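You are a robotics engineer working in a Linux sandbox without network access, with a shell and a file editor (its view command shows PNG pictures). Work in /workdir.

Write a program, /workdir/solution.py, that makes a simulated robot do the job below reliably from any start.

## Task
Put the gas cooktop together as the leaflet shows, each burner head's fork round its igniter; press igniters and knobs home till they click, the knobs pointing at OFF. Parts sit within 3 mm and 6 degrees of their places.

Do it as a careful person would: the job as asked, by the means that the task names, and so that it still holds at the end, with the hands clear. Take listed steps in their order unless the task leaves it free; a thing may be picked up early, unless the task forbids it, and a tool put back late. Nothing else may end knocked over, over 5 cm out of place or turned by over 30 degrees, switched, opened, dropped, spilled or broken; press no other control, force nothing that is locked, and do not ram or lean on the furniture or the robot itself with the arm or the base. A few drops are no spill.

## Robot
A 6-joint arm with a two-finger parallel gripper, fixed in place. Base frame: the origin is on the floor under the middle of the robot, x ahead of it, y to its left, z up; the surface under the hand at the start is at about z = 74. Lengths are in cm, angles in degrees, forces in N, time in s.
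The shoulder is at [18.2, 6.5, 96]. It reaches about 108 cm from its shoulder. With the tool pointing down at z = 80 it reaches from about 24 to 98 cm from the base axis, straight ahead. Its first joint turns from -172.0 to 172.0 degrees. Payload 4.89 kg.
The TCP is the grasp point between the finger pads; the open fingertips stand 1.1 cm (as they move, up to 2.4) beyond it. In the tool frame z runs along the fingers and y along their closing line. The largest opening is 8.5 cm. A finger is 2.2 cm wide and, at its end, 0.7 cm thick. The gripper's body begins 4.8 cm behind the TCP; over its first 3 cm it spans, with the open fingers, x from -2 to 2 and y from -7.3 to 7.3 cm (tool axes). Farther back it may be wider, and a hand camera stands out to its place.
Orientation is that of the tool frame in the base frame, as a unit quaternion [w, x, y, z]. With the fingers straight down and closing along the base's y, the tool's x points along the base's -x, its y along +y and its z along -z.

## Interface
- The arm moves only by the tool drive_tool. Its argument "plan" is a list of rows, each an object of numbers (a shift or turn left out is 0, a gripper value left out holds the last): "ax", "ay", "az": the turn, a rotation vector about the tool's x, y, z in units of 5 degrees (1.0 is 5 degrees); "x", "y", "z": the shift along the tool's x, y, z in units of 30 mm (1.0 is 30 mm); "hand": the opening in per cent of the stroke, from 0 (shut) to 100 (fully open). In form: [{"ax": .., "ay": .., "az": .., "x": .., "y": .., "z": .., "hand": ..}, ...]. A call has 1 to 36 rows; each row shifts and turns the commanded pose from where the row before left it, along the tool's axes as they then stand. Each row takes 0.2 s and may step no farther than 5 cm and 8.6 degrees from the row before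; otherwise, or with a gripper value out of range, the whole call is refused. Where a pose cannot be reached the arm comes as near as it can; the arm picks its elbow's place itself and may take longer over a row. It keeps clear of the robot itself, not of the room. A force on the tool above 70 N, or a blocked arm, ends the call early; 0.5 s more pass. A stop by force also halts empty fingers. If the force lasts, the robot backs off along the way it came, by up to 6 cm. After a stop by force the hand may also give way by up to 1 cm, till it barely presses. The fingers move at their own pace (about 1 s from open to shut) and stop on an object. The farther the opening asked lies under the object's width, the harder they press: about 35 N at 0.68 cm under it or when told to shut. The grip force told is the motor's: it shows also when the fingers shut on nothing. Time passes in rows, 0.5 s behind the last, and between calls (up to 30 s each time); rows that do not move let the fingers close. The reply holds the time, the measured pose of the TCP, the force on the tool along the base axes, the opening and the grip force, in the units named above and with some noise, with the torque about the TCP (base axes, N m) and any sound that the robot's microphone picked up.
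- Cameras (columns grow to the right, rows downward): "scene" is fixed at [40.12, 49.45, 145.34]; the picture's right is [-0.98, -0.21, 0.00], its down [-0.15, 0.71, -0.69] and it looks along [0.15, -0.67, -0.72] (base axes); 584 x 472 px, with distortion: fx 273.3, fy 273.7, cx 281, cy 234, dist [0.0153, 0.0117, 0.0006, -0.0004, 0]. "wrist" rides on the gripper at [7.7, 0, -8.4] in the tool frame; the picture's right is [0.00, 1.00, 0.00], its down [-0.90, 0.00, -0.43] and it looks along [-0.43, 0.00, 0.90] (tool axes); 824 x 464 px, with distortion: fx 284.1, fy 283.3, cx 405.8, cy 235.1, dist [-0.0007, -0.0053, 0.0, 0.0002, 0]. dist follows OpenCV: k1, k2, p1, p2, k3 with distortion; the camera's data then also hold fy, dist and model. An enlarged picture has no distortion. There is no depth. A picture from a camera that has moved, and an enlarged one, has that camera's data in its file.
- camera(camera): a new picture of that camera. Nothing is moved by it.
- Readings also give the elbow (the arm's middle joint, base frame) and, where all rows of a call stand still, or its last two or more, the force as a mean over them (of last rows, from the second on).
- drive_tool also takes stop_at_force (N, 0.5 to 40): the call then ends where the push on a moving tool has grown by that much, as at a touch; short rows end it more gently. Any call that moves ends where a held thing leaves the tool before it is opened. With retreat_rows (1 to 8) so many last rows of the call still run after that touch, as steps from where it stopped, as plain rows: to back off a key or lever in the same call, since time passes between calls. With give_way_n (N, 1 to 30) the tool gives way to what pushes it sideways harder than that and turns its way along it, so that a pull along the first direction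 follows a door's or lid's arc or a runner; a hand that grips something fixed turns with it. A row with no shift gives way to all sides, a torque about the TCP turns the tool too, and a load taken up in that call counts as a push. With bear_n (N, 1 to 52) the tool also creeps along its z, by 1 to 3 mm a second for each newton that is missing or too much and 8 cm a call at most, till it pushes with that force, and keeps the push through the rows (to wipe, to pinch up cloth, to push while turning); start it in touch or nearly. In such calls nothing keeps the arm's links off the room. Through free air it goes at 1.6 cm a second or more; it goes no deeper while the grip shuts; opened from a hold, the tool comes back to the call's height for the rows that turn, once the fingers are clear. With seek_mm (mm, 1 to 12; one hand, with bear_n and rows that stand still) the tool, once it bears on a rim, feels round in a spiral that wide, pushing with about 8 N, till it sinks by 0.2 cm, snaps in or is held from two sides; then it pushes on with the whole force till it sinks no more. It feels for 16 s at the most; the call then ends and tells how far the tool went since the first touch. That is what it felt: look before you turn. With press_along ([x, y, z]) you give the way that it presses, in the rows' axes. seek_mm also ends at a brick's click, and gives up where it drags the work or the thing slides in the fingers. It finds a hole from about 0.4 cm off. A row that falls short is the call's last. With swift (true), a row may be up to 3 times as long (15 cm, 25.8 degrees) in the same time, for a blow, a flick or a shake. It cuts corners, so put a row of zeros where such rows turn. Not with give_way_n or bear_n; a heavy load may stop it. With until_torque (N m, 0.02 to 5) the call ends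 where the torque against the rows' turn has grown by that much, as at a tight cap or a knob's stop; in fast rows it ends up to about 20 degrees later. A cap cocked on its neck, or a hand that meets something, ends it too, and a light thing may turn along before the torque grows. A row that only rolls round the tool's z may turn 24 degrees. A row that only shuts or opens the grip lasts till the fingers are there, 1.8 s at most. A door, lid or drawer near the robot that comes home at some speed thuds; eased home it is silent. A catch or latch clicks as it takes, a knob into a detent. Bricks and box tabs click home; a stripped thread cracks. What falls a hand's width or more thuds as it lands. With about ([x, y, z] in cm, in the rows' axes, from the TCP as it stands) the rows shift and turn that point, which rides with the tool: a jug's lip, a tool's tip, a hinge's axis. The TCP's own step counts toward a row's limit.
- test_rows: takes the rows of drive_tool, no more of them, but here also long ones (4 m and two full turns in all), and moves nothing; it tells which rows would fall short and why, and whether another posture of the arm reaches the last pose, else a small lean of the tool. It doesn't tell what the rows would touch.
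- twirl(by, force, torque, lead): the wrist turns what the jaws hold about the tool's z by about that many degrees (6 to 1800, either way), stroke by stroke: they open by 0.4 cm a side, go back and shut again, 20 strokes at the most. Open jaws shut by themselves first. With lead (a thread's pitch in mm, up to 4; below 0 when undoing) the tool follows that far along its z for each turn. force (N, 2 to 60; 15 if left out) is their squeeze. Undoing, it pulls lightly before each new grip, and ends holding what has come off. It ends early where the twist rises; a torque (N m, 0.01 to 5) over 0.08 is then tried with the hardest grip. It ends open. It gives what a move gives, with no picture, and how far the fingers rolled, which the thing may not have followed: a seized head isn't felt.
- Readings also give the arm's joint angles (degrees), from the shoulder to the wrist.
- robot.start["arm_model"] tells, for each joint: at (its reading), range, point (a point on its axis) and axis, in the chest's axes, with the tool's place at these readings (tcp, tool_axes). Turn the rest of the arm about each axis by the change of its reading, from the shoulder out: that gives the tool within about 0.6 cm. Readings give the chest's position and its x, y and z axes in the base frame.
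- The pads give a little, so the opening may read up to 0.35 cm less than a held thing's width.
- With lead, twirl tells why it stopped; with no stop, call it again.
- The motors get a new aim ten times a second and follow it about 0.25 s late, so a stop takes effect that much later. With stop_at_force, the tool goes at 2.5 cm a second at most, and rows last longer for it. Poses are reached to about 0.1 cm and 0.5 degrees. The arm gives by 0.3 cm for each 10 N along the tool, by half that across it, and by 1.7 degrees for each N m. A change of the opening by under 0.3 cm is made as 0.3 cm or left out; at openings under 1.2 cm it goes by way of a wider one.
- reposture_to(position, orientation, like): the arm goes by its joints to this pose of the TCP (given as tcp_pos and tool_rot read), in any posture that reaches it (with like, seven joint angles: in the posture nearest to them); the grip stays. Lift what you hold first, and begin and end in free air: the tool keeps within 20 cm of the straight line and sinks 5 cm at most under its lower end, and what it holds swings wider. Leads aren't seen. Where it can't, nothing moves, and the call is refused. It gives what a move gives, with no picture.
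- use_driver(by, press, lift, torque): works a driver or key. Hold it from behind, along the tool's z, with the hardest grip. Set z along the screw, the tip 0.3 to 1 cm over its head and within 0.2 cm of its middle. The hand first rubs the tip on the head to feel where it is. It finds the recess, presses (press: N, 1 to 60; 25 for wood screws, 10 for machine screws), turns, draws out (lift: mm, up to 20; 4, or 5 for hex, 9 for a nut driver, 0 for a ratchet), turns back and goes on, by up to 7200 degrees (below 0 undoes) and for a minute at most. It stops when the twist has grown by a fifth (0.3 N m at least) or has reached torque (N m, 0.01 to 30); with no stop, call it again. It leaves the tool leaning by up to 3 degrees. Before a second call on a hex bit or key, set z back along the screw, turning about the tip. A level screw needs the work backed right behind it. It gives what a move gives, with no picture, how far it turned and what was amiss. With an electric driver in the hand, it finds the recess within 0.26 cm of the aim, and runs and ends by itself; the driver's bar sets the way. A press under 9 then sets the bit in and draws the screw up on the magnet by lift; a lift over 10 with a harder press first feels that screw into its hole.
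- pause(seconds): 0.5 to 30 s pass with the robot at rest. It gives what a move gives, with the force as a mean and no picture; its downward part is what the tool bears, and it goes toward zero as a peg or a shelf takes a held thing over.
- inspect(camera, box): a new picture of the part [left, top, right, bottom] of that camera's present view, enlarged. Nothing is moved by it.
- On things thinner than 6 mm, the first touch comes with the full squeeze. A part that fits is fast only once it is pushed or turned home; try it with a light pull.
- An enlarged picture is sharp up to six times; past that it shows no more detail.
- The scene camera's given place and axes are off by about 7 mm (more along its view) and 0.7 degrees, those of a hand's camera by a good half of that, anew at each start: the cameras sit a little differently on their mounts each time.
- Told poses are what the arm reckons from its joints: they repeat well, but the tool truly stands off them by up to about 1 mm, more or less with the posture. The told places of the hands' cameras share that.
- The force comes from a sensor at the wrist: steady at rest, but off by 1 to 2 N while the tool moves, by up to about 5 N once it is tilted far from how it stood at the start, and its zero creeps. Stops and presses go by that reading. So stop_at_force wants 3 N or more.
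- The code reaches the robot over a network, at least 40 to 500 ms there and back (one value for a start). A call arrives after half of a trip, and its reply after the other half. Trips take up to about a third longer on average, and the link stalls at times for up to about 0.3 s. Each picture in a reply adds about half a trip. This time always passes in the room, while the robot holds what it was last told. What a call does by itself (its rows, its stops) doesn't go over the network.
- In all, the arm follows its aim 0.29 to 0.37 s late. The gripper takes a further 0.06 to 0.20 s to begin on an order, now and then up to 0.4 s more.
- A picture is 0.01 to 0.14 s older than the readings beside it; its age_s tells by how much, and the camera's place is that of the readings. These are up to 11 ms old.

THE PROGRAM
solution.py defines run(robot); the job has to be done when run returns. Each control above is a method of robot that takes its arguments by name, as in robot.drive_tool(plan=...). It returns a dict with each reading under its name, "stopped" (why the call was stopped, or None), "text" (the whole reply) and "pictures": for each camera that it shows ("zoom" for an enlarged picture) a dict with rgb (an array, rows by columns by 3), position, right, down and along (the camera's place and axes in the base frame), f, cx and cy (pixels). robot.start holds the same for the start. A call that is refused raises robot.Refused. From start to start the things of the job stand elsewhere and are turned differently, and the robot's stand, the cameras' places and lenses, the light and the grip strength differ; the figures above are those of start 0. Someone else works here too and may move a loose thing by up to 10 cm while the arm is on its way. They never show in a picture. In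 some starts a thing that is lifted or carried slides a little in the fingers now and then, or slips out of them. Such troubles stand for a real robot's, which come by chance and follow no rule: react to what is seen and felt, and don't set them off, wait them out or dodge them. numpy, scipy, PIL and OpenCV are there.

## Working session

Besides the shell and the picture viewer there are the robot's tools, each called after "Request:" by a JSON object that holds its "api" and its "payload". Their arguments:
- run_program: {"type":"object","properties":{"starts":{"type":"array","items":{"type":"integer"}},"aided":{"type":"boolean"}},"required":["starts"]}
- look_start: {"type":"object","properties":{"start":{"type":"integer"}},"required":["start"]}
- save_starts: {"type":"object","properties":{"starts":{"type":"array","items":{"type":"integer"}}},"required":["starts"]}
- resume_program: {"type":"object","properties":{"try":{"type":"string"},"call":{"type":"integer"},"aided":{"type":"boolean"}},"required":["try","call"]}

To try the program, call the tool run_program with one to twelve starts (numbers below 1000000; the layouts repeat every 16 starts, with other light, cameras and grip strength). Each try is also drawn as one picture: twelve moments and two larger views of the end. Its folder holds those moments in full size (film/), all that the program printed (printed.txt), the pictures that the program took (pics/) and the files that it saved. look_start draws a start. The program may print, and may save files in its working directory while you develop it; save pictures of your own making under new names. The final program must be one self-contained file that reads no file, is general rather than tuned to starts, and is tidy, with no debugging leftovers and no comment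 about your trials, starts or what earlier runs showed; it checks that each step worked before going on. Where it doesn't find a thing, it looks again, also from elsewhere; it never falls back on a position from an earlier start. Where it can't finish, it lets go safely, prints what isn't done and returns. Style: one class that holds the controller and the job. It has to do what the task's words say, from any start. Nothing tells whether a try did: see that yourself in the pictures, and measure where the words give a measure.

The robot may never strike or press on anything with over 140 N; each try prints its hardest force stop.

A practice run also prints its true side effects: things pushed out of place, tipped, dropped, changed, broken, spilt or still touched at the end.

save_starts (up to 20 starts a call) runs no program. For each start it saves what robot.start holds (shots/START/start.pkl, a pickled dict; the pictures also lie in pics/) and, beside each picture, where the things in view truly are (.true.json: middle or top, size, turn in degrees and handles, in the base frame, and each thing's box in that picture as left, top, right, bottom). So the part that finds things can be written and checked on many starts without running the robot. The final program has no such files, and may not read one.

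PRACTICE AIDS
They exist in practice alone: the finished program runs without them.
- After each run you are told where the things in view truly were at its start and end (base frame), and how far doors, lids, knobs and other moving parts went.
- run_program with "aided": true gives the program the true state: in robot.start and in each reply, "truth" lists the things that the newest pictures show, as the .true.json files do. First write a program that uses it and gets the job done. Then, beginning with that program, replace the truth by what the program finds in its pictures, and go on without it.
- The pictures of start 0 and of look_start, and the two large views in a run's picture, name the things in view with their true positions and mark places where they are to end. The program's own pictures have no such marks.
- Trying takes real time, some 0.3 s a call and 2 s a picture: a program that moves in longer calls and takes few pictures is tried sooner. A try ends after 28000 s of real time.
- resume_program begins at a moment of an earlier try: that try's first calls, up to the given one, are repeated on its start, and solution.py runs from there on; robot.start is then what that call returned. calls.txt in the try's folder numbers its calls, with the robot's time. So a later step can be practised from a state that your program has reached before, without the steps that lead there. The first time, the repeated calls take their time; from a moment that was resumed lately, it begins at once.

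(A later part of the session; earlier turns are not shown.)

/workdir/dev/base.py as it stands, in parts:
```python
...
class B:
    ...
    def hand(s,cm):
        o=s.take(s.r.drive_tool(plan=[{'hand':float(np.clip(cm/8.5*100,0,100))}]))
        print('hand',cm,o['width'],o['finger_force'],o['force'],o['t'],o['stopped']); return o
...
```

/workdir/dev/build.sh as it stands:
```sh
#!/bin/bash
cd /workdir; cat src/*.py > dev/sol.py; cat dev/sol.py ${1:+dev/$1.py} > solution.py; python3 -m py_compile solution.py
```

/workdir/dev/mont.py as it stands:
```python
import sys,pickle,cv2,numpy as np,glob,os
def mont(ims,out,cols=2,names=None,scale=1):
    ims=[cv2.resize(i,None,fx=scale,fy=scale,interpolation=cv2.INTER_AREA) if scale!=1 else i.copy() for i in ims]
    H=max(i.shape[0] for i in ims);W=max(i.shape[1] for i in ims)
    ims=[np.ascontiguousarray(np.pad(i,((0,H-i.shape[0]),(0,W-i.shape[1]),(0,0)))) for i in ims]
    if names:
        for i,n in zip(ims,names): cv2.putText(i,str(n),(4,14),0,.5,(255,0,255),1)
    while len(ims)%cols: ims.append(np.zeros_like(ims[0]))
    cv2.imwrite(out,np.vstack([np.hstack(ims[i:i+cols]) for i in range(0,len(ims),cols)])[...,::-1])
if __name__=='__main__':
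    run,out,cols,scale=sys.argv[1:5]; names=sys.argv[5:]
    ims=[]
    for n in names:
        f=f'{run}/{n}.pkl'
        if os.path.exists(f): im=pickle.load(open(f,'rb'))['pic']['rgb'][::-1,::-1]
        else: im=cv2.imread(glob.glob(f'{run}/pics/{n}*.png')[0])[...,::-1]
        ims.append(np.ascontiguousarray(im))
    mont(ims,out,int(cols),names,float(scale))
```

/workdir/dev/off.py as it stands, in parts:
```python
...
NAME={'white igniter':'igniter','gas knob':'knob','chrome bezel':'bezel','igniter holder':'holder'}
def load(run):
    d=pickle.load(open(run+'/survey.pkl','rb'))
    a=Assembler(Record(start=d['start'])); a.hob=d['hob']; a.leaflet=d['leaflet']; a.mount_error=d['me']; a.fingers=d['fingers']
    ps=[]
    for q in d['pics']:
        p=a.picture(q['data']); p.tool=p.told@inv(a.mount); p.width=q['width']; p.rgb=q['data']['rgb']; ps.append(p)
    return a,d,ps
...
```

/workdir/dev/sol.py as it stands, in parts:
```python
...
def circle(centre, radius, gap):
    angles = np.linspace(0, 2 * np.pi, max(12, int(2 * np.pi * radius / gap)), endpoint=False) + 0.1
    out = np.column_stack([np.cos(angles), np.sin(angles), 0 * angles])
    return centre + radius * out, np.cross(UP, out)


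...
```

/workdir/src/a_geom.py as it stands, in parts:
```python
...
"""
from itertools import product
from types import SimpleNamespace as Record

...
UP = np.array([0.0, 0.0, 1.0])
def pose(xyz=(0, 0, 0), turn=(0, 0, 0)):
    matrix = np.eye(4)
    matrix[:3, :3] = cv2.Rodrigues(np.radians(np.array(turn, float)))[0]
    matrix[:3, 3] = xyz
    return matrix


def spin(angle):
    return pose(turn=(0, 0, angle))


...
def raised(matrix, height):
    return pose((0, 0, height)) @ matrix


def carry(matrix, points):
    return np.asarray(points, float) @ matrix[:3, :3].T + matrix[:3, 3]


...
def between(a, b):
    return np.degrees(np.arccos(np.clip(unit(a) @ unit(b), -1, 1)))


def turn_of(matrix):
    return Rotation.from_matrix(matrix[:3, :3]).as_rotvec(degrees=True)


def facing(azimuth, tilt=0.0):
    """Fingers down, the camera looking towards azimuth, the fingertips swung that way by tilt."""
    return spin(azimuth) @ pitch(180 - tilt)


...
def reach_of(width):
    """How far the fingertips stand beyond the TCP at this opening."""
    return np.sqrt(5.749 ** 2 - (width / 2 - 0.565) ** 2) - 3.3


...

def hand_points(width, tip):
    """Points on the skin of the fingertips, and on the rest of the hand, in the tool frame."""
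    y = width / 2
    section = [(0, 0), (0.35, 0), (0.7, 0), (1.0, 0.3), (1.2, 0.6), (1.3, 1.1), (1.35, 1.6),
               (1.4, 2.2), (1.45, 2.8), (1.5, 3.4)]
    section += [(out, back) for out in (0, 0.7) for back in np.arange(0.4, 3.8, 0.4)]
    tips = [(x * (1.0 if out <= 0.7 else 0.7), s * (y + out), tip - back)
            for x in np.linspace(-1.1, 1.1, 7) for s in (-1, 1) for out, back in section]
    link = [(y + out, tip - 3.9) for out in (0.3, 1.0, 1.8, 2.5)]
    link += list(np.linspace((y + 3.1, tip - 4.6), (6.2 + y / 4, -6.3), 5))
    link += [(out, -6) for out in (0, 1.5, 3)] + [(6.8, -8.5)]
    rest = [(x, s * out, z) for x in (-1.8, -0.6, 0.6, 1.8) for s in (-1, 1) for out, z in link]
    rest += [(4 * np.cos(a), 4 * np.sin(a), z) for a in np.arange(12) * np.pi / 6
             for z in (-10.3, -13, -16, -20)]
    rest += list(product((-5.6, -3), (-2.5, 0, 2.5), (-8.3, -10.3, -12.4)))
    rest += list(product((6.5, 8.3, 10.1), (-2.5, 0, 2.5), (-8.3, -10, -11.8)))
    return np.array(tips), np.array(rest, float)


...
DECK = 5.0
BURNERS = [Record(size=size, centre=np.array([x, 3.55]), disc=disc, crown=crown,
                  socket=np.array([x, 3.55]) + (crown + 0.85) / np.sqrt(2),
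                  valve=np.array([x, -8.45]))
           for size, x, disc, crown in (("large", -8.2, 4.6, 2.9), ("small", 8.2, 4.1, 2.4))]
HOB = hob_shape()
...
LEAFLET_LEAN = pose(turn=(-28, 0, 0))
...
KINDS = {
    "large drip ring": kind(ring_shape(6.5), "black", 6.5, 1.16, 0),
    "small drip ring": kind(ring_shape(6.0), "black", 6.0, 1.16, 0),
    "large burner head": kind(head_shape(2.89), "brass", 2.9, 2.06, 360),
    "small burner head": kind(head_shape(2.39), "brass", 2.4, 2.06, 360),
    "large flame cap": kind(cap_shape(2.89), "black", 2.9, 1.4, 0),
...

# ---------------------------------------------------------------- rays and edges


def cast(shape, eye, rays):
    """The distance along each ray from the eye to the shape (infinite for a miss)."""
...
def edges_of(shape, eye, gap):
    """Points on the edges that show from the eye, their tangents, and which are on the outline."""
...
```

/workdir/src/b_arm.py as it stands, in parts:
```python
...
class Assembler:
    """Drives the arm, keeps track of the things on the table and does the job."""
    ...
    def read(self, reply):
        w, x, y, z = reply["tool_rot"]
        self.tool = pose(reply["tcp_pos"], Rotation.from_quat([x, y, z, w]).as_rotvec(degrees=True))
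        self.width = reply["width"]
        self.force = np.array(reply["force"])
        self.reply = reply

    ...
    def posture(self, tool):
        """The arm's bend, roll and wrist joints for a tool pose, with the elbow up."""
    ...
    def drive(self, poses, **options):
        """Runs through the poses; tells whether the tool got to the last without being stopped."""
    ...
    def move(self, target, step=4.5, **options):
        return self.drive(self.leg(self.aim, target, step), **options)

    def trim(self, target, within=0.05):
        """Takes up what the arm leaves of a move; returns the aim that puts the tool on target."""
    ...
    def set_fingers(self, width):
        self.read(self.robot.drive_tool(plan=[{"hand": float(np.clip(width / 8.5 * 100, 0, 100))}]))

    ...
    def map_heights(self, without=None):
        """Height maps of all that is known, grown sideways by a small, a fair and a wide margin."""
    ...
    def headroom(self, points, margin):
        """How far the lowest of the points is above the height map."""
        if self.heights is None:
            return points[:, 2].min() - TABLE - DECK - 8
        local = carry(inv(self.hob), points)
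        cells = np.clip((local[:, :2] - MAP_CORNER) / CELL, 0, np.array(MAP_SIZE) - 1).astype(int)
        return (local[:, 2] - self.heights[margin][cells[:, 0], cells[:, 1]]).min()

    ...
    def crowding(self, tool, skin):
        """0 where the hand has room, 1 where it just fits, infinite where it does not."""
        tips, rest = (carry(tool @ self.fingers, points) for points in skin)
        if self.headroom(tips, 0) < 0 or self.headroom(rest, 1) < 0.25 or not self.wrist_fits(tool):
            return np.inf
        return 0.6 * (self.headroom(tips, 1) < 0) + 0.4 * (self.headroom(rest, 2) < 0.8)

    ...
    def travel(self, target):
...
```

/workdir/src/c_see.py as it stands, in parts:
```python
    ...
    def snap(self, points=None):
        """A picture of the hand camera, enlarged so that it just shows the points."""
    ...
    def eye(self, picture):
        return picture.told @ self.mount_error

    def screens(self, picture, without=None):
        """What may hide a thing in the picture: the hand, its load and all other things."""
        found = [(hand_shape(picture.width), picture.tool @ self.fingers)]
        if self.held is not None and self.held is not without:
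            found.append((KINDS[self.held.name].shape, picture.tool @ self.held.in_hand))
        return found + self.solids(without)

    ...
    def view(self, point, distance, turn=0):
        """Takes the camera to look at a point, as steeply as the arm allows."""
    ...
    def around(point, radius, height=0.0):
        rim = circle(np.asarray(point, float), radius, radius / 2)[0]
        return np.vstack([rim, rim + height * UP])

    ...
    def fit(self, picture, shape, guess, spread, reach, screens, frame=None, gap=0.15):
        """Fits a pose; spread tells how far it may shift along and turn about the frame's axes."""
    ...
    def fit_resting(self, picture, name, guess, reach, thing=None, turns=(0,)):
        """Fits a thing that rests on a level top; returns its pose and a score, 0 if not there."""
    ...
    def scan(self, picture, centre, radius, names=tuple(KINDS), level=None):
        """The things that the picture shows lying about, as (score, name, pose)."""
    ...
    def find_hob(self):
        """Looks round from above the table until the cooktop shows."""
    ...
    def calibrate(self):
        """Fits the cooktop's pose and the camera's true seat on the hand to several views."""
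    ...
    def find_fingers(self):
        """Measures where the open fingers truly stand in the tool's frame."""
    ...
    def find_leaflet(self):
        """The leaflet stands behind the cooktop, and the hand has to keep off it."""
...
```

```bash
cd /workdir; python3 - <<'E'
s=open('src/a_geom.py').read()
add='''

def grip(width, point, azimuth, tilt, side, cost, drop=0.0):
    """A hold in the part's frame: the pads' lower edge passes the point, side off its middle.

    drop is how far above its seat the fingers have to let the part go.
    """
    tool = pose(point) @ facing(azimuth, tilt) @ pose((-side, 0, -reach_of(width)))
    return Record(width=width, tool=tool, cost=cost, drop=drop)


def upright_grips(width, at, low, azimuths, slide, drop=0.0):
    """Holds from above; a tilted pad keeps its lower corner at the height low."""
    grips = []
    for azimuth, tilt in product(azimuths, (0, 10, -10, 20, -20, 30, -30, 40, -40)):
        side = slide * np.sign(tilt)
        height = low + (1.1 - abs(side)) * abs(np.sin(np.radians(tilt)))
        grips.append(grip(width, (*at, height), azimuth, tilt, side, abs(tilt) / 15, drop))
    return grips


def igniter_grips():
    """Slanting holds that serve lying and standing, and steep ones to move it while it lies."""
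    grips = []
    for slant, height in product((30, 35, 40, 45, 50), (0.35, 0.55)):
        side = 0.48 / np.cos(np.radians(slant)) - 1.1
        cost = abs(slant - 35) / 25 + 2 * (height - 0.35)
        grips += [grip(1.19, (0, 0, height), 180, slant, side, cost),
                  grip(1.19, (0, 0, height), 0, -slant, -side, cost + 0.5)]
    for lean in (0, 15, -15, 30, -30):
        side, depth = 0.6 * np.sign(lean), 0.48 - 0.5 * abs(np.sin(np.radians(lean)))
        grips += [grip(1.19, (-depth, 0, 0.75), 180, 90 + lean, side, abs(lean) / 30),
                  grip(1.19, (-depth, 0, 0.75), 0, -90 - lean, -side, abs(lean) / 30)]
    return grips


GRIPS = {"igniter": igniter_grips(),
         "pan support": upright_grips(0.66, (3.3, 0), 4.1, (0, 180), 0),
         "bezel": upright_grips(5.0, (0, 0), 0.13, (0,), 0.6),
         "knob": upright_grips(1.16, (0, 0), 1.78, (90, 270), 0)}
for burner in BURNERS:
    GRIPS[burner.size + " drip ring"] = upright_grips(
        1.92, (0, burner.disc + 0.94), 0.38, (0, 180), 0.4, drop=0.52)
    GRIPS[burner.size + " burner head"] = upright_grips(
        2 * burner.crown, (0, 0), 0.95, np.add.outer((0, 180), (0, 15, -15, 30, -30)).flat, 0.3)
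    GRIPS[burner.size + " flame cap"] = upright_grips(2 * burner.crown, (0, 0), 0.62, (0,), 0.6)

# The leaflet's steps: the part, where it goes, its height and turn there, the height at which it
# first meets the cooktop, and the push that takes it home.
STEPS = [("{} drip ring", "centre", 0.0, 0, 1.8, 0),
         ("igniter", "socket", 1.78, 0, 2.7, 30),
         ("{} burner head", "centre", 0.94, 45, 2.9, 0),
         ("{} flame cap", "centre", 2.45, 0, 3.3, 0),
         ("pan support", "centre", 0.0, 0, 0.9, 0),
         ("bezel", "valve", 0.0, 0, 1.2, 0),
         ("knob", "valve", 0.85, 0, 2.3, 30)]
SEATS = [Record(name=name.format(burner.size), size=burner.size, entry=entry - height, push=push,
                place=pose((*getattr(burner, where), height), (0, 0, turn)))
         for name, where, height, turn, entry, push in STEPS for burner in BURNERS]

# ---------------------------------------------------------------- rays and edges
'''
s=s.replace("\n\n# ---------------------------------------------------------------- rays and edges\n","\n"+add,1)
open('src/a_geom.py','w').write(s)
E
cat > src/d_job.py <<'E'

    # ------------------------------------------------------------ keeping track of the parts

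    def missing(self):
        names = [thing.name for thing in self.things]
        return [name for name, model in KINDS.items() if names.count(name) < model.count]

    def note(self, found):
        """Takes the best finds that are wanted and that do not lie where another thing is."""
        for score, name, place in sorted(found, key=lambda entry: -entry[0]):
            taken = any(norm(thing.pose[:3, 3] - place[:3, 3])
                        < 0.7 * (KINDS[name].radius + KINDS[thing.name].radius)
                        for thing in self.things if thing is not self.held)
            if score > 1.1 and name in self.missing() and not taken:
                self.things.append(Record(name=name, pose=place, seat=None))

    def survey(self, points, wanted):
        """Looks at one patch of the table after another until the wanted kinds are all there."""
        for point in points:
            if not set(wanted) & set(self.missing()):
                break
            if self.view(point, 42):
                self.note(self.scan(self.snap(self.around(point, 19)), point, 30, self.missing()))
        return not set(wanted) & set(self.missing())

    def patches(self):
        spots = ((-36, -12), (-36, 14), (0, -19), (36, -12), (36, 14), (0, 18), (-22, 2), (22, 2),
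                 (-52, 0), (52, 0), (-20, -22), (20, -22), (-22, 26), (22, 26), (-52, 24), (52, 24))
        return [carry(self.hob, (x, y, -DECK)) for x, y in spots]

    def forget(self, thing):
        self.things = [other for other in self.things if other is not thing]

    def close_up(self, thing, margin=0.8):
        points = edges_of(KINDS[thing.name].shape, np.array([1.0, 1, 900]), 1)[0]
        return self.snap(np.vstack([carry(thing.pose, points) + margin * step
                                    for step in np.vstack([np.eye(3), -np.eye(3)])]))

    def confirm(self, thing):
        """Measures a loose part anew from where the hand is; tells whether it still lies there."""
        place, score = self.fit_resting(self.close_up(thing), thing.name, thing.pose, 0.5, thing)
        if score > 1.0:
            thing.pose = place
        return score > 1.0

    # ------------------------------------------------------------ choosing a hold

    def holds(self, name, place, seated):
        """For each grip, the best way to have the hand on a part at that place (cost infinite: none)."""
        period = KINDS[name].period
        turns = np.arange(0, 360, period or 15) if place[2, 2] > 0.5 else (0,)
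        best = []
        for hold in GRIPS[name]:
            choices = [Record(cost=np.inf)]
            for play, turn in product((0.9,) if seated else (1.8, 0.9), turns):
                opening = min(8.4, max(1.7, hold.width + play))
                part = raised(place, hold.drop * seated) @ spin(turn)
                tool = part @ hold.tool @ inv(self.fingers)
                arm = self.posture(tool)
                if arm.fits and self.posture(raised(tool, 9)).fits:
                    cost = (self.crowding(tool, hand_points(opening, reach_of(hold.width)))
                            + (abs(arm.roll) / 200) ** 2 + max(0, 30 - arm.bend) / 15 + 0.2 * (play < 1))
                    choices.append(Record(cost=cost, turn=turn, opening=opening, grip=hold))
            best.append(min(choices, key=lambda choice: choice.cost))
        return best

    @staticmethod
    def pair(sources, targets):
        """The cheapest grip that serves at both ends, as (cost, source, target)."""
        return min(((a.cost + b.cost + (a.grip.cost if a.cost < np.inf else 0), a, b)
                    for a, b in zip(sources, targets)), key=lambda entry: entry[0])

    def free_spots(self, thing):
        """Places on the table, among the parts, where this one could be put down; nearest first."""
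        known = carry(inv(self.hob), self.ground)[:, :2].astype(np.float32)
        hull, room = cv2.convexHull(known), KINDS[thing.name].radius + 1.5
        spots = [carry(self.hob, (x, y, -DECK)) for x, y in product(range(-48, 49, 3), range(-24, 13, 3))
                 if cv2.pointPolygonTest(hull, (x, y), True) > -1]
        spots = [spot for spot in spots
                 if self.headroom(np.vstack([self.around(spot, room), self.around(spot, room / 2)]), 2) > -0.1]
        return sorted(spots, key=lambda spot: norm(spot - thing.pose[:3, 3]))

    def plan(self, thing, seat):
        """How to take the part and where to: its seat, or else a place for taking it anew."""
        self.map_heights(thing)
        goal = self.hob @ seat.place
        sources, targets = self.holds(thing.name, thing.pose, False), self.holds(thing.name, goal, True)
        cost, source, target = self.pair(sources, targets)
        best = Record(cost=cost, source=source, target=target, goal=goal, seat=seat)
        if cost < 2.5 or all(choice.cost == np.inf for choice in sources):
            return best
        model = KINDS[thing.name]
        for spot in self.free_spots(thing)[:40]:
            for turn in range(0, model.period or 1 + 359 * (model.rest[2, 2] < 0.5), 30):
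                goal = pose(spot, (0, 0, turn)) @ model.rest
                stops = self.holds(thing.name, goal, False)
                cost, source, target = self.pair(sources, stops)
                cost = 1.5 + 0.5 * cost + self.pair(stops, targets)[0]
                if cost < best.cost:
                    best = Record(cost=cost, source=source, target=target, goal=goal, seat=None)
            if best.cost < 3:
                break
        return best

    # ------------------------------------------------------------ taking and setting down

    def rise(self, height):
        return self.move(raised(self.aim, height), step=2.0)

    def take(self, thing, choice):
        """Picks a part up; tells whether it is in the hand."""
        thing.pose = thing.pose @ spin(choice.turn)
        hold = choice.grip.tool @ inv(self.fingers)
        if not self.travel(raised(thing.pose @ hold, 7)):
            return False
        if not self.confirm(thing):
            self.forget(thing)
            return False
        self.set_fingers(choice.opening)
        target = thing.pose @ hold
        if self.move(raised(target, 5), step=1.0) and self.move(target, step=0.5, stop_at_force=5):
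            self.trim(target, 0.08)
            self.set_fingers(0)
            if -0.55 < self.width - choice.grip.width < 0.3:
                thing.in_hand = inv(self.tool) @ thing.pose
                thing.in_hand[1, 3] = inv(hold)[1, 3]
                thing.grip, self.held = choice.grip, thing
                return True
            self.set_fingers(choice.opening)
        self.rise(7)
        self.set_fingers(8.5)
        return False

    def holding(self):
        return self.held is not None and self.width > self.held.grip.width - 0.55

    def gauge(self):
        """Measures how the part sits in the fingers."""
        thing, model = self.held, KINDS[self.held.name]
        thing.pose = self.tool @ thing.in_hand
        picture = self.close_up(thing)
        guess = picture.tool @ thing.in_hand
        spread = (0.1, 0.1, 0.06, 1.5, 1.5, 1.5 * (model.period > 0))
        place, quality = self.fit(picture, model.shape, guess, spread, 0.4, self.screens(picture, thing)[:1],
                                  guess, gap=0.03 * model.radius + 0.02)
        if quality.outline > 0.55:
            thing.in_hand = inv(picture.tool) @ place
        return quality.outline > 0.55

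    def sight_hob(self, point):
        """The cooktop's pose as seen from here, fitted around a point on it."""
        picture = self.snap(self.around(point, 9))
        place, quality = self.fit(picture, HOB, self.hob, (0.1, 0.1, 0.02, 0, 0, 0.15), 0.35,
                                  [screen for screen in self.screens(picture) if screen[0] is not HOB],
                                  pose(point))
        return place if quality.inner > 0.5 else None

    def let_go(self, opening):
        thing = self.held
        thing.pose, self.held = self.tool @ thing.in_hand, None
        self.set_fingers(opening)
        self.rise(7)
        self.set_fingers(8.5)

    def bear(self, force, seek=0, rows=8):
        """Pushes straight down with that force, feeling round for the hole if seek is given."""
        options = {"seek_mm": seek} if seek else {}
        return self.drive([self.aim] * rows, bear_n=force, press_along=(-self.aim[2, :3]).tolist(), **options)

    def set_down(self, plan):
        """Takes the held part to the plan's goal and lowers it until it stands."""
        thing, seat = self.held, plan.seat
        goal = plan.goal @ spin(plan.target.turn)
        drop, entry = (thing.grip.drop, seat.entry) if seat else (0, 0.3)
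        if not self.travel(raised(goal, entry + 1.0) @ inv(thing.in_hand)) or not self.holding():
            return False
        if seat:
            hob = self.sight_hob(goal[:3, 3])
            if hob is not None:
                goal = hob @ inv(self.hob) @ goal
        self.gauge()
        target = goal @ inv(thing.in_hand)
        self.move(raised(target, entry + 0.3), step=0.5)
        self.trim(raised(target, entry + 0.3))
        depth = entry + 0.3 - drop + (0.05 if drop else 0.25)
        self.move(raised(self.aim, -depth), step=0.12, stop_at_force=4)
        if seat and seat.push:
            self.bear(seat.push, seek=3)
        elif self.tool[2, 3] - target[2, 3] > drop + 0.2:
            self.bear(8, seek=3)
        gap = self.tool[2, 3] - target[2, 3] - drop
        self.let_go(plan.target.opening)
        thing.pose, thing.seat = goal, seat
        return gap < 0.25

    def seated(self, thing):
        """Whether a picture shows the part properly on its seat."""
        model, goal = KINDS[thing.name], self.hob @ thing.seat.place
        picture = self.close_up(thing)
        spread = (0.1, 0.1, 0.1, 1.5, 1.5, 2 * (model.period > 0))
        place, quality = self.fit(picture, model.shape, thing.pose, spread, 0.4, self.screens(picture, thing),
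                                  thing.pose, gap=0.03 * model.radius + 0.02)
        miss = inv(thing.pose) @ place
        return quality.outline > 0.5 and norm(miss[:3, 3]) < 0.25 and norm(turn_of(miss)) < 4

    # ------------------------------------------------------------ the job

    def install(self, seat):
        for _ in range(6):
            self.survey(self.patches(), [seat.name])
            loose = [thing for thing in self.things if thing.name == seat.name and thing.seat is None]
            if not loose:
                return False
            thing = min(loose, key=lambda thing: carry(inv(self.hob), thing.pose[:3, 3])[0])
            plan = self.plan(thing, seat)
            if plan.cost == np.inf:
                return False
            if self.take(thing, plan.source):
                self.set_down(plan)
                if self.held is not None:
                    return False
                if thing.seat:
                    self.seated(thing)
                    return True
        return False

    def prepare(self):
        self.set_fingers(8.5)
        if not (self.find_hob() and self.find_leaflet() and self.calibrate()):
            return False
        self.find_fingers()
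        self.survey(self.patches(), KINDS)
        self.ground = np.array([thing.pose[:3, 3] for thing in self.things])
        return True

    def work(self):
        if not self.prepare():
            print("Not done: the cooktop was not found.")
            return
        for seat in SEATS:
            if not self.install(seat):
                print("Not done from here on:", seat.name, "of the", seat.size, "burner")
                return


def run(robot):
    Assembler(robot).work()
E
python3 - <<'E'
s=open('/workdir/src/a_geom.py').read()
s=s.replace("from itertools import product\n","from functools import lru_cache\nfrom itertools import product\n")
s=s.replace("def hand_points(width, tip):","@lru_cache(maxsize=None)\ndef hand_points(width, tip):")
open('/workdir/src/a_geom.py','w').write(s)
E
cat > dev/plan16.py <<'E'
from off import *
import pickle
def world(st):
    start=pickle.load(open(f'/workdir/shots/{st}/start.pkl','rb'))
    a=Assembler(Record(start=start))
    T={}
    for f in glob.glob(f'/workdir/shots/{st}/pics/*.true.json'):
        for t in json.load(open(f))['things']: T[(t['name'],tuple(t['centre']))]=t
    for t in T.values():
        n=NAME.get(t['name'],t['name']); c=np.array(t['centre'])
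        if 'cooktop body' in n: a.hob=pose((c[0],c[1],79),(0,0,t['yaw']))@pose((0,.2,0))
        elif n in KINDS:
            p=pose((c[0],c[1],74),(0,0,t['yaw']))
            if 'head' in n: p=p@pose((-.7,0,0))
            a.things.append(Record(name=n,pose=p@KINDS[n].rest,seat=None,yaw=t['yaw']))
    return a
if __name__=='__main__':
  for st in map(int,sys.argv[1:]):
    a=world(st); a.ground=np.array([t.pose[:3,3] for t in a.things]); out=[]
    a.leaflet=a.hob@pose((-3.4,21,-5),(0,0,17))@LEAFLET_LEAN
    t0=time.process_time()
    for seat in SEATS:
        loose=[t for t in a.things if t.name==seat.name and t.seat is None]
        if not loose: out.append('-'); continue
        thing=min(loose,key=lambda thing: carry(inv(a.hob), thing.pose[:3, 3])[0])
        s=''
        for k in range(3):
            p=a.plan(thing,seat)
            if p.cost==np.inf: s+='INF';break
            tl=between((thing.pose@p.source.grip.tool)[:3,2],-UP)
            s+=f'{p.cost:.1f}/{tl:.0f}'
            thing.pose=p.goal@spin(p.target.turn)
            if p.seat: break
            s+='>'
        thing.seat=seat; thing.pose=a.hob@seat.place; out.append(s)
    print(st,' '.join(out),round(time.process_time()-t0),flush=True)
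E
dev/build.sh; cd dev; python3 plan16.py 0 1 2 3 4 5 6 7 8 9 10 11 12 13 14 15
```

```text
0 0.2/0 2.8/30 1.2/45 2.1/30 0.6/0 0.4/0 0.2/0 0.3/0 0.2/0 0.2/0 0.2/0 0.2/0 0.6/0 0.8/0 4
1 0.2/0 2.8/30 0.5/55 1.2/45 2.1/10 0.4/0 0.2/0 0.2/0 2.5/30 0.2/0 0.2/0 0.2/0 0.2/0 0.4/0 4
2 0.2/0 2.8/30 1.8/55 2.6/0>0.8/55 INF 0.5/0 0.2/0 0.3/0 3.3/40>0.2/0 0.2/0 0.3/0 0.2/0 0.2/0 0.9/0 7
3 0.2/0 2.8/30 2.8/0>1.0/50 1.2/30 0.4/0 0.9/0 0.2/0 0.2/0 1.6/20 0.2/0 0.2/0 0.2/0 0.2/0 0.7/0 4
4 0.3/0 2.9/30 INF 2.5/0>0.8/45 2.5/20 0.6/0 0.2/0 1.6/20 0.2/0 INF INF 1.2/10 INF 1.1/10 3
5 0.2/0 2.8/30 1.0/55 0.9/55 0.8/0 0.2/0 0.2/0 0.2/0 1.5/20 0.2/0 0.3/0 0.2/0 0.7/0 0.4/0 4
6 0.2/0 2.8/30 1.2/15 0.6/0 0.3/0 0.5/0 0.2/0 0.2/0 2.2/30 0.2/0 0.2/0 0.2/0 0.3/0 0.3/0 4
7 0.2/0 2.8/30 1.3/30 0.9/55 INF 1.5/10 0.2/0 0.2/0 2.2/30 0.2/0 0.2/0 0.3/0 0.6/0 0.8/0 3
8 0.2/0 2.8/30 0.6/50 2.0/15 0.7/0 1.7/10 0.2/0 0.2/0 3.0/40 0.2/0 0.2/0 0.3/0 0.2/0 0.6/0 5
9 0.2/0 2.8/30 1.3/45 2.8/30>0.5/55 0.3/0 0.3/0 0.2/0 0.3/0 2.8/30 0.2/0 INF 0.2/0 0.4/0 0.7/0 6
10 0.2/0 2.8/30 1.6/40 1.5/40 1.1/10 0.3/0 0.2/0 0.2/0 2.2/30 0.2/0 0.2/0 0.2/0 0.3/0 0.3/0 4
11 0.2/0 2.8/30 0.9/55 1.1/50 0.3/0 0.5/0 0.2/0 0.2/0 2.3/30 0.2/0 0.2/0 0.2/0 0.2/0 0.7/0 4
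12 0.2/0 2.8/30 0.4/55 0.5/55 0.7/0 0.5/0 0.2/0 0.2/0 1.6/20 0.2/0 0.2/0 0.3/0 0.2/0 0.2/0 3
13 0.2/0 2.8/30 1.2/30 0.8/55 0.5/0 0.4/0 0.2/0 0.2/0 2.4/30 0.2/0 0.2/0 0.2/0 0.5/0 0.6/0 4
14 0.2/0 2.8/30 2.8/15>0.5/55 1.1/55 2.9/30 0.2/0 0.2/0 0.2/0 3.2/40>0.2/0 0.2/0 0.2/0 0.2/0 0.5/0 0.3/0 8
15 0.2/0 2.8/30 0.9/55 INF 0.4/0 0.6/0 0.2/0 0.3/0 2.3/30 0.2/0 0.2/0 0.2/0 0.2/0 0.6/0 4
```

```bash
cd /workdir; python3 - <<'E'
s=open('src/d_job.py').read()
s=s.replace("product((0.9,) if seated else (1.8, 0.9), turns)","product((0.9, 0.5) if seated else (1.8, 1.0, 0.6), turns)")
s=s.replace("+ 0.2 * (play < 1))","+ 0.3 / play)")
s=s.replace("if arm.fits and self.posture(raised(tool, 9)).fits:","if arm.fits and tool[2, 2] < -0.45 and self.posture(raised(tool, 9)).fits:")
open('src/d_job.py','w').write(s)
E
dev/build.sh; cd dev; cat > t1.py <<'E'
from plan16 import *
ims=[]
for st in (2,4,7,9,15,14):
    a=world(st); a.leaflet=a.hob@pose((-3.4,21,-5),(0,0,17))@LEAFLET_LEAN; a.map_heights()
    h=a.heights[0].T[::-1]
    im=cv2.applyColorMap(np.clip((h+5)*25,0,255).astype(np.uint8),cv2.COLORMAP_VIRIDIS)[...,::-1].copy()
    b=carry(inv(a.hob),a.arm.base)
    for r in (92.5,):
        cv2.circle(im,(int((b[0]+80)*10),int(1100-(b[1]+50)*10)),int(r*10),(255,255,255),2)
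    ims.append(im[250:900,200:1400])
mont(ims,'/workdir/v/a.png',2,(2,4,7,9,15,14),.6)
E
python3 t1.py
```

```text
(no output)
```

View /workdir/v/a.png

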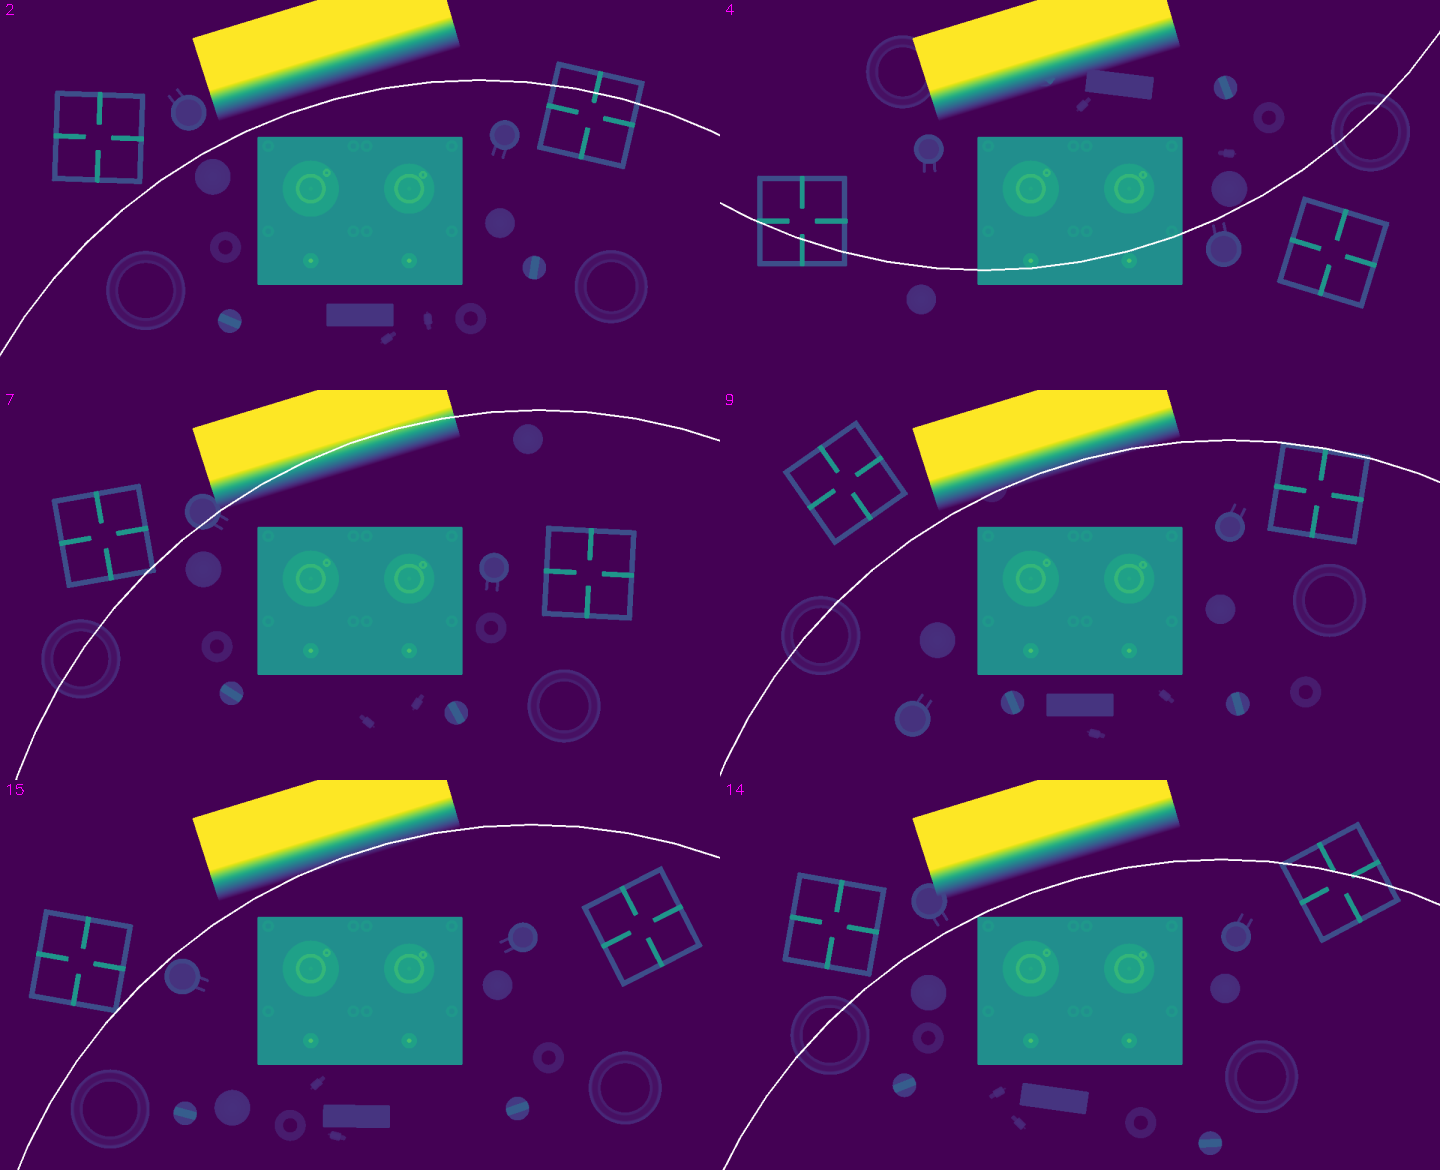

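```bash
cd /workdir; python3 - <<'E'
import json,glob,cv2,numpy as np,sys
sys.path.insert(0,'dev')
from mont import mont
for st in range(16):
    for f in glob.glob(f'shots/{st}/pics/*.true.json'):
        t=[t for t in json.load(open(f))['things'] if 'cooktop' in t['name']]
        if t: print(st,t[0]['centre'],t[0]['yaw'],end=' | '); break
mont([cv2.imread(f'shots/{s}/pics/000_scene.png')[...,::-1] for s in (4,15)],'v/a.png',2,(4,15),1.2)
E
cat > dev/hook_survey.py <<'E'


import pickle
def run(robot):
    import time
    a=Assembler(robot); pics=[]
    orig=a.picture
    def keep(data):
        p=orig(data); pics.append(dict(data=dict(data),width=a.width)); return p
    a.picture=keep
    t=time.process_time()
    a.set_fingers(8.5)
    ok=a.find_hob(); ok2=ok and a.find_leaflet(); ok3=ok and a.calibrate()
    if ok: a.find_fingers()
    print(ok,ok2,ok3,np.round(a.fingers[:3,3],2))
    n0=len(pics); cs=[]
    for P in (a.patches()[:8] if ok else []):
        if a.view(P,42): a.snap(a.around(P,19)); cs.append(P)
        else: print('no view')
    pickle.dump(dict(start={k:v for k,v in robot.start.items()},pics=pics,n0=n0,cs=cs,hob=a.hob,leaflet=a.leaflet,me=a.mount_error,fingers=a.fingers),open('survey.pkl','wb'))
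E
dev/build.sh hook_survey
```

```text
0 [65.8, -28.5, 77.6] -135.0 | 1 [71.1, -33.1, 77.6] -132.0 | 2 [70.0, -35.9, 77.6] -135.0 | 3 [69.9, -31.4, 77.6] -134.0 | 4 [81.0, -38.4, 77.6] 52.0 | 5 [66.5, -25.3, 77.6] -135.0 | 6 [68.6, -15.0, 77.6] -137.0 | 7 [70.0, -21.8, 77.6] -135.0 | 8 [73.5, -18.3, 77.6] -135.0 | 9 [70.0, -28.8, 77.6] -135.0 | 10 [68.1, -18.9, 77.6] -136.0 | 11 [69.7, -36.1, 77.6] -131.0 | 12 [77.1, -21.8, 77.6] -135.0 | 13 [66.5, -26.2, 77.6] -135.0 | 14 [76.5, -23.7, 77.6] -127.0 | 15 [72.4, -24.5, 77.6] -134.0 | 
```

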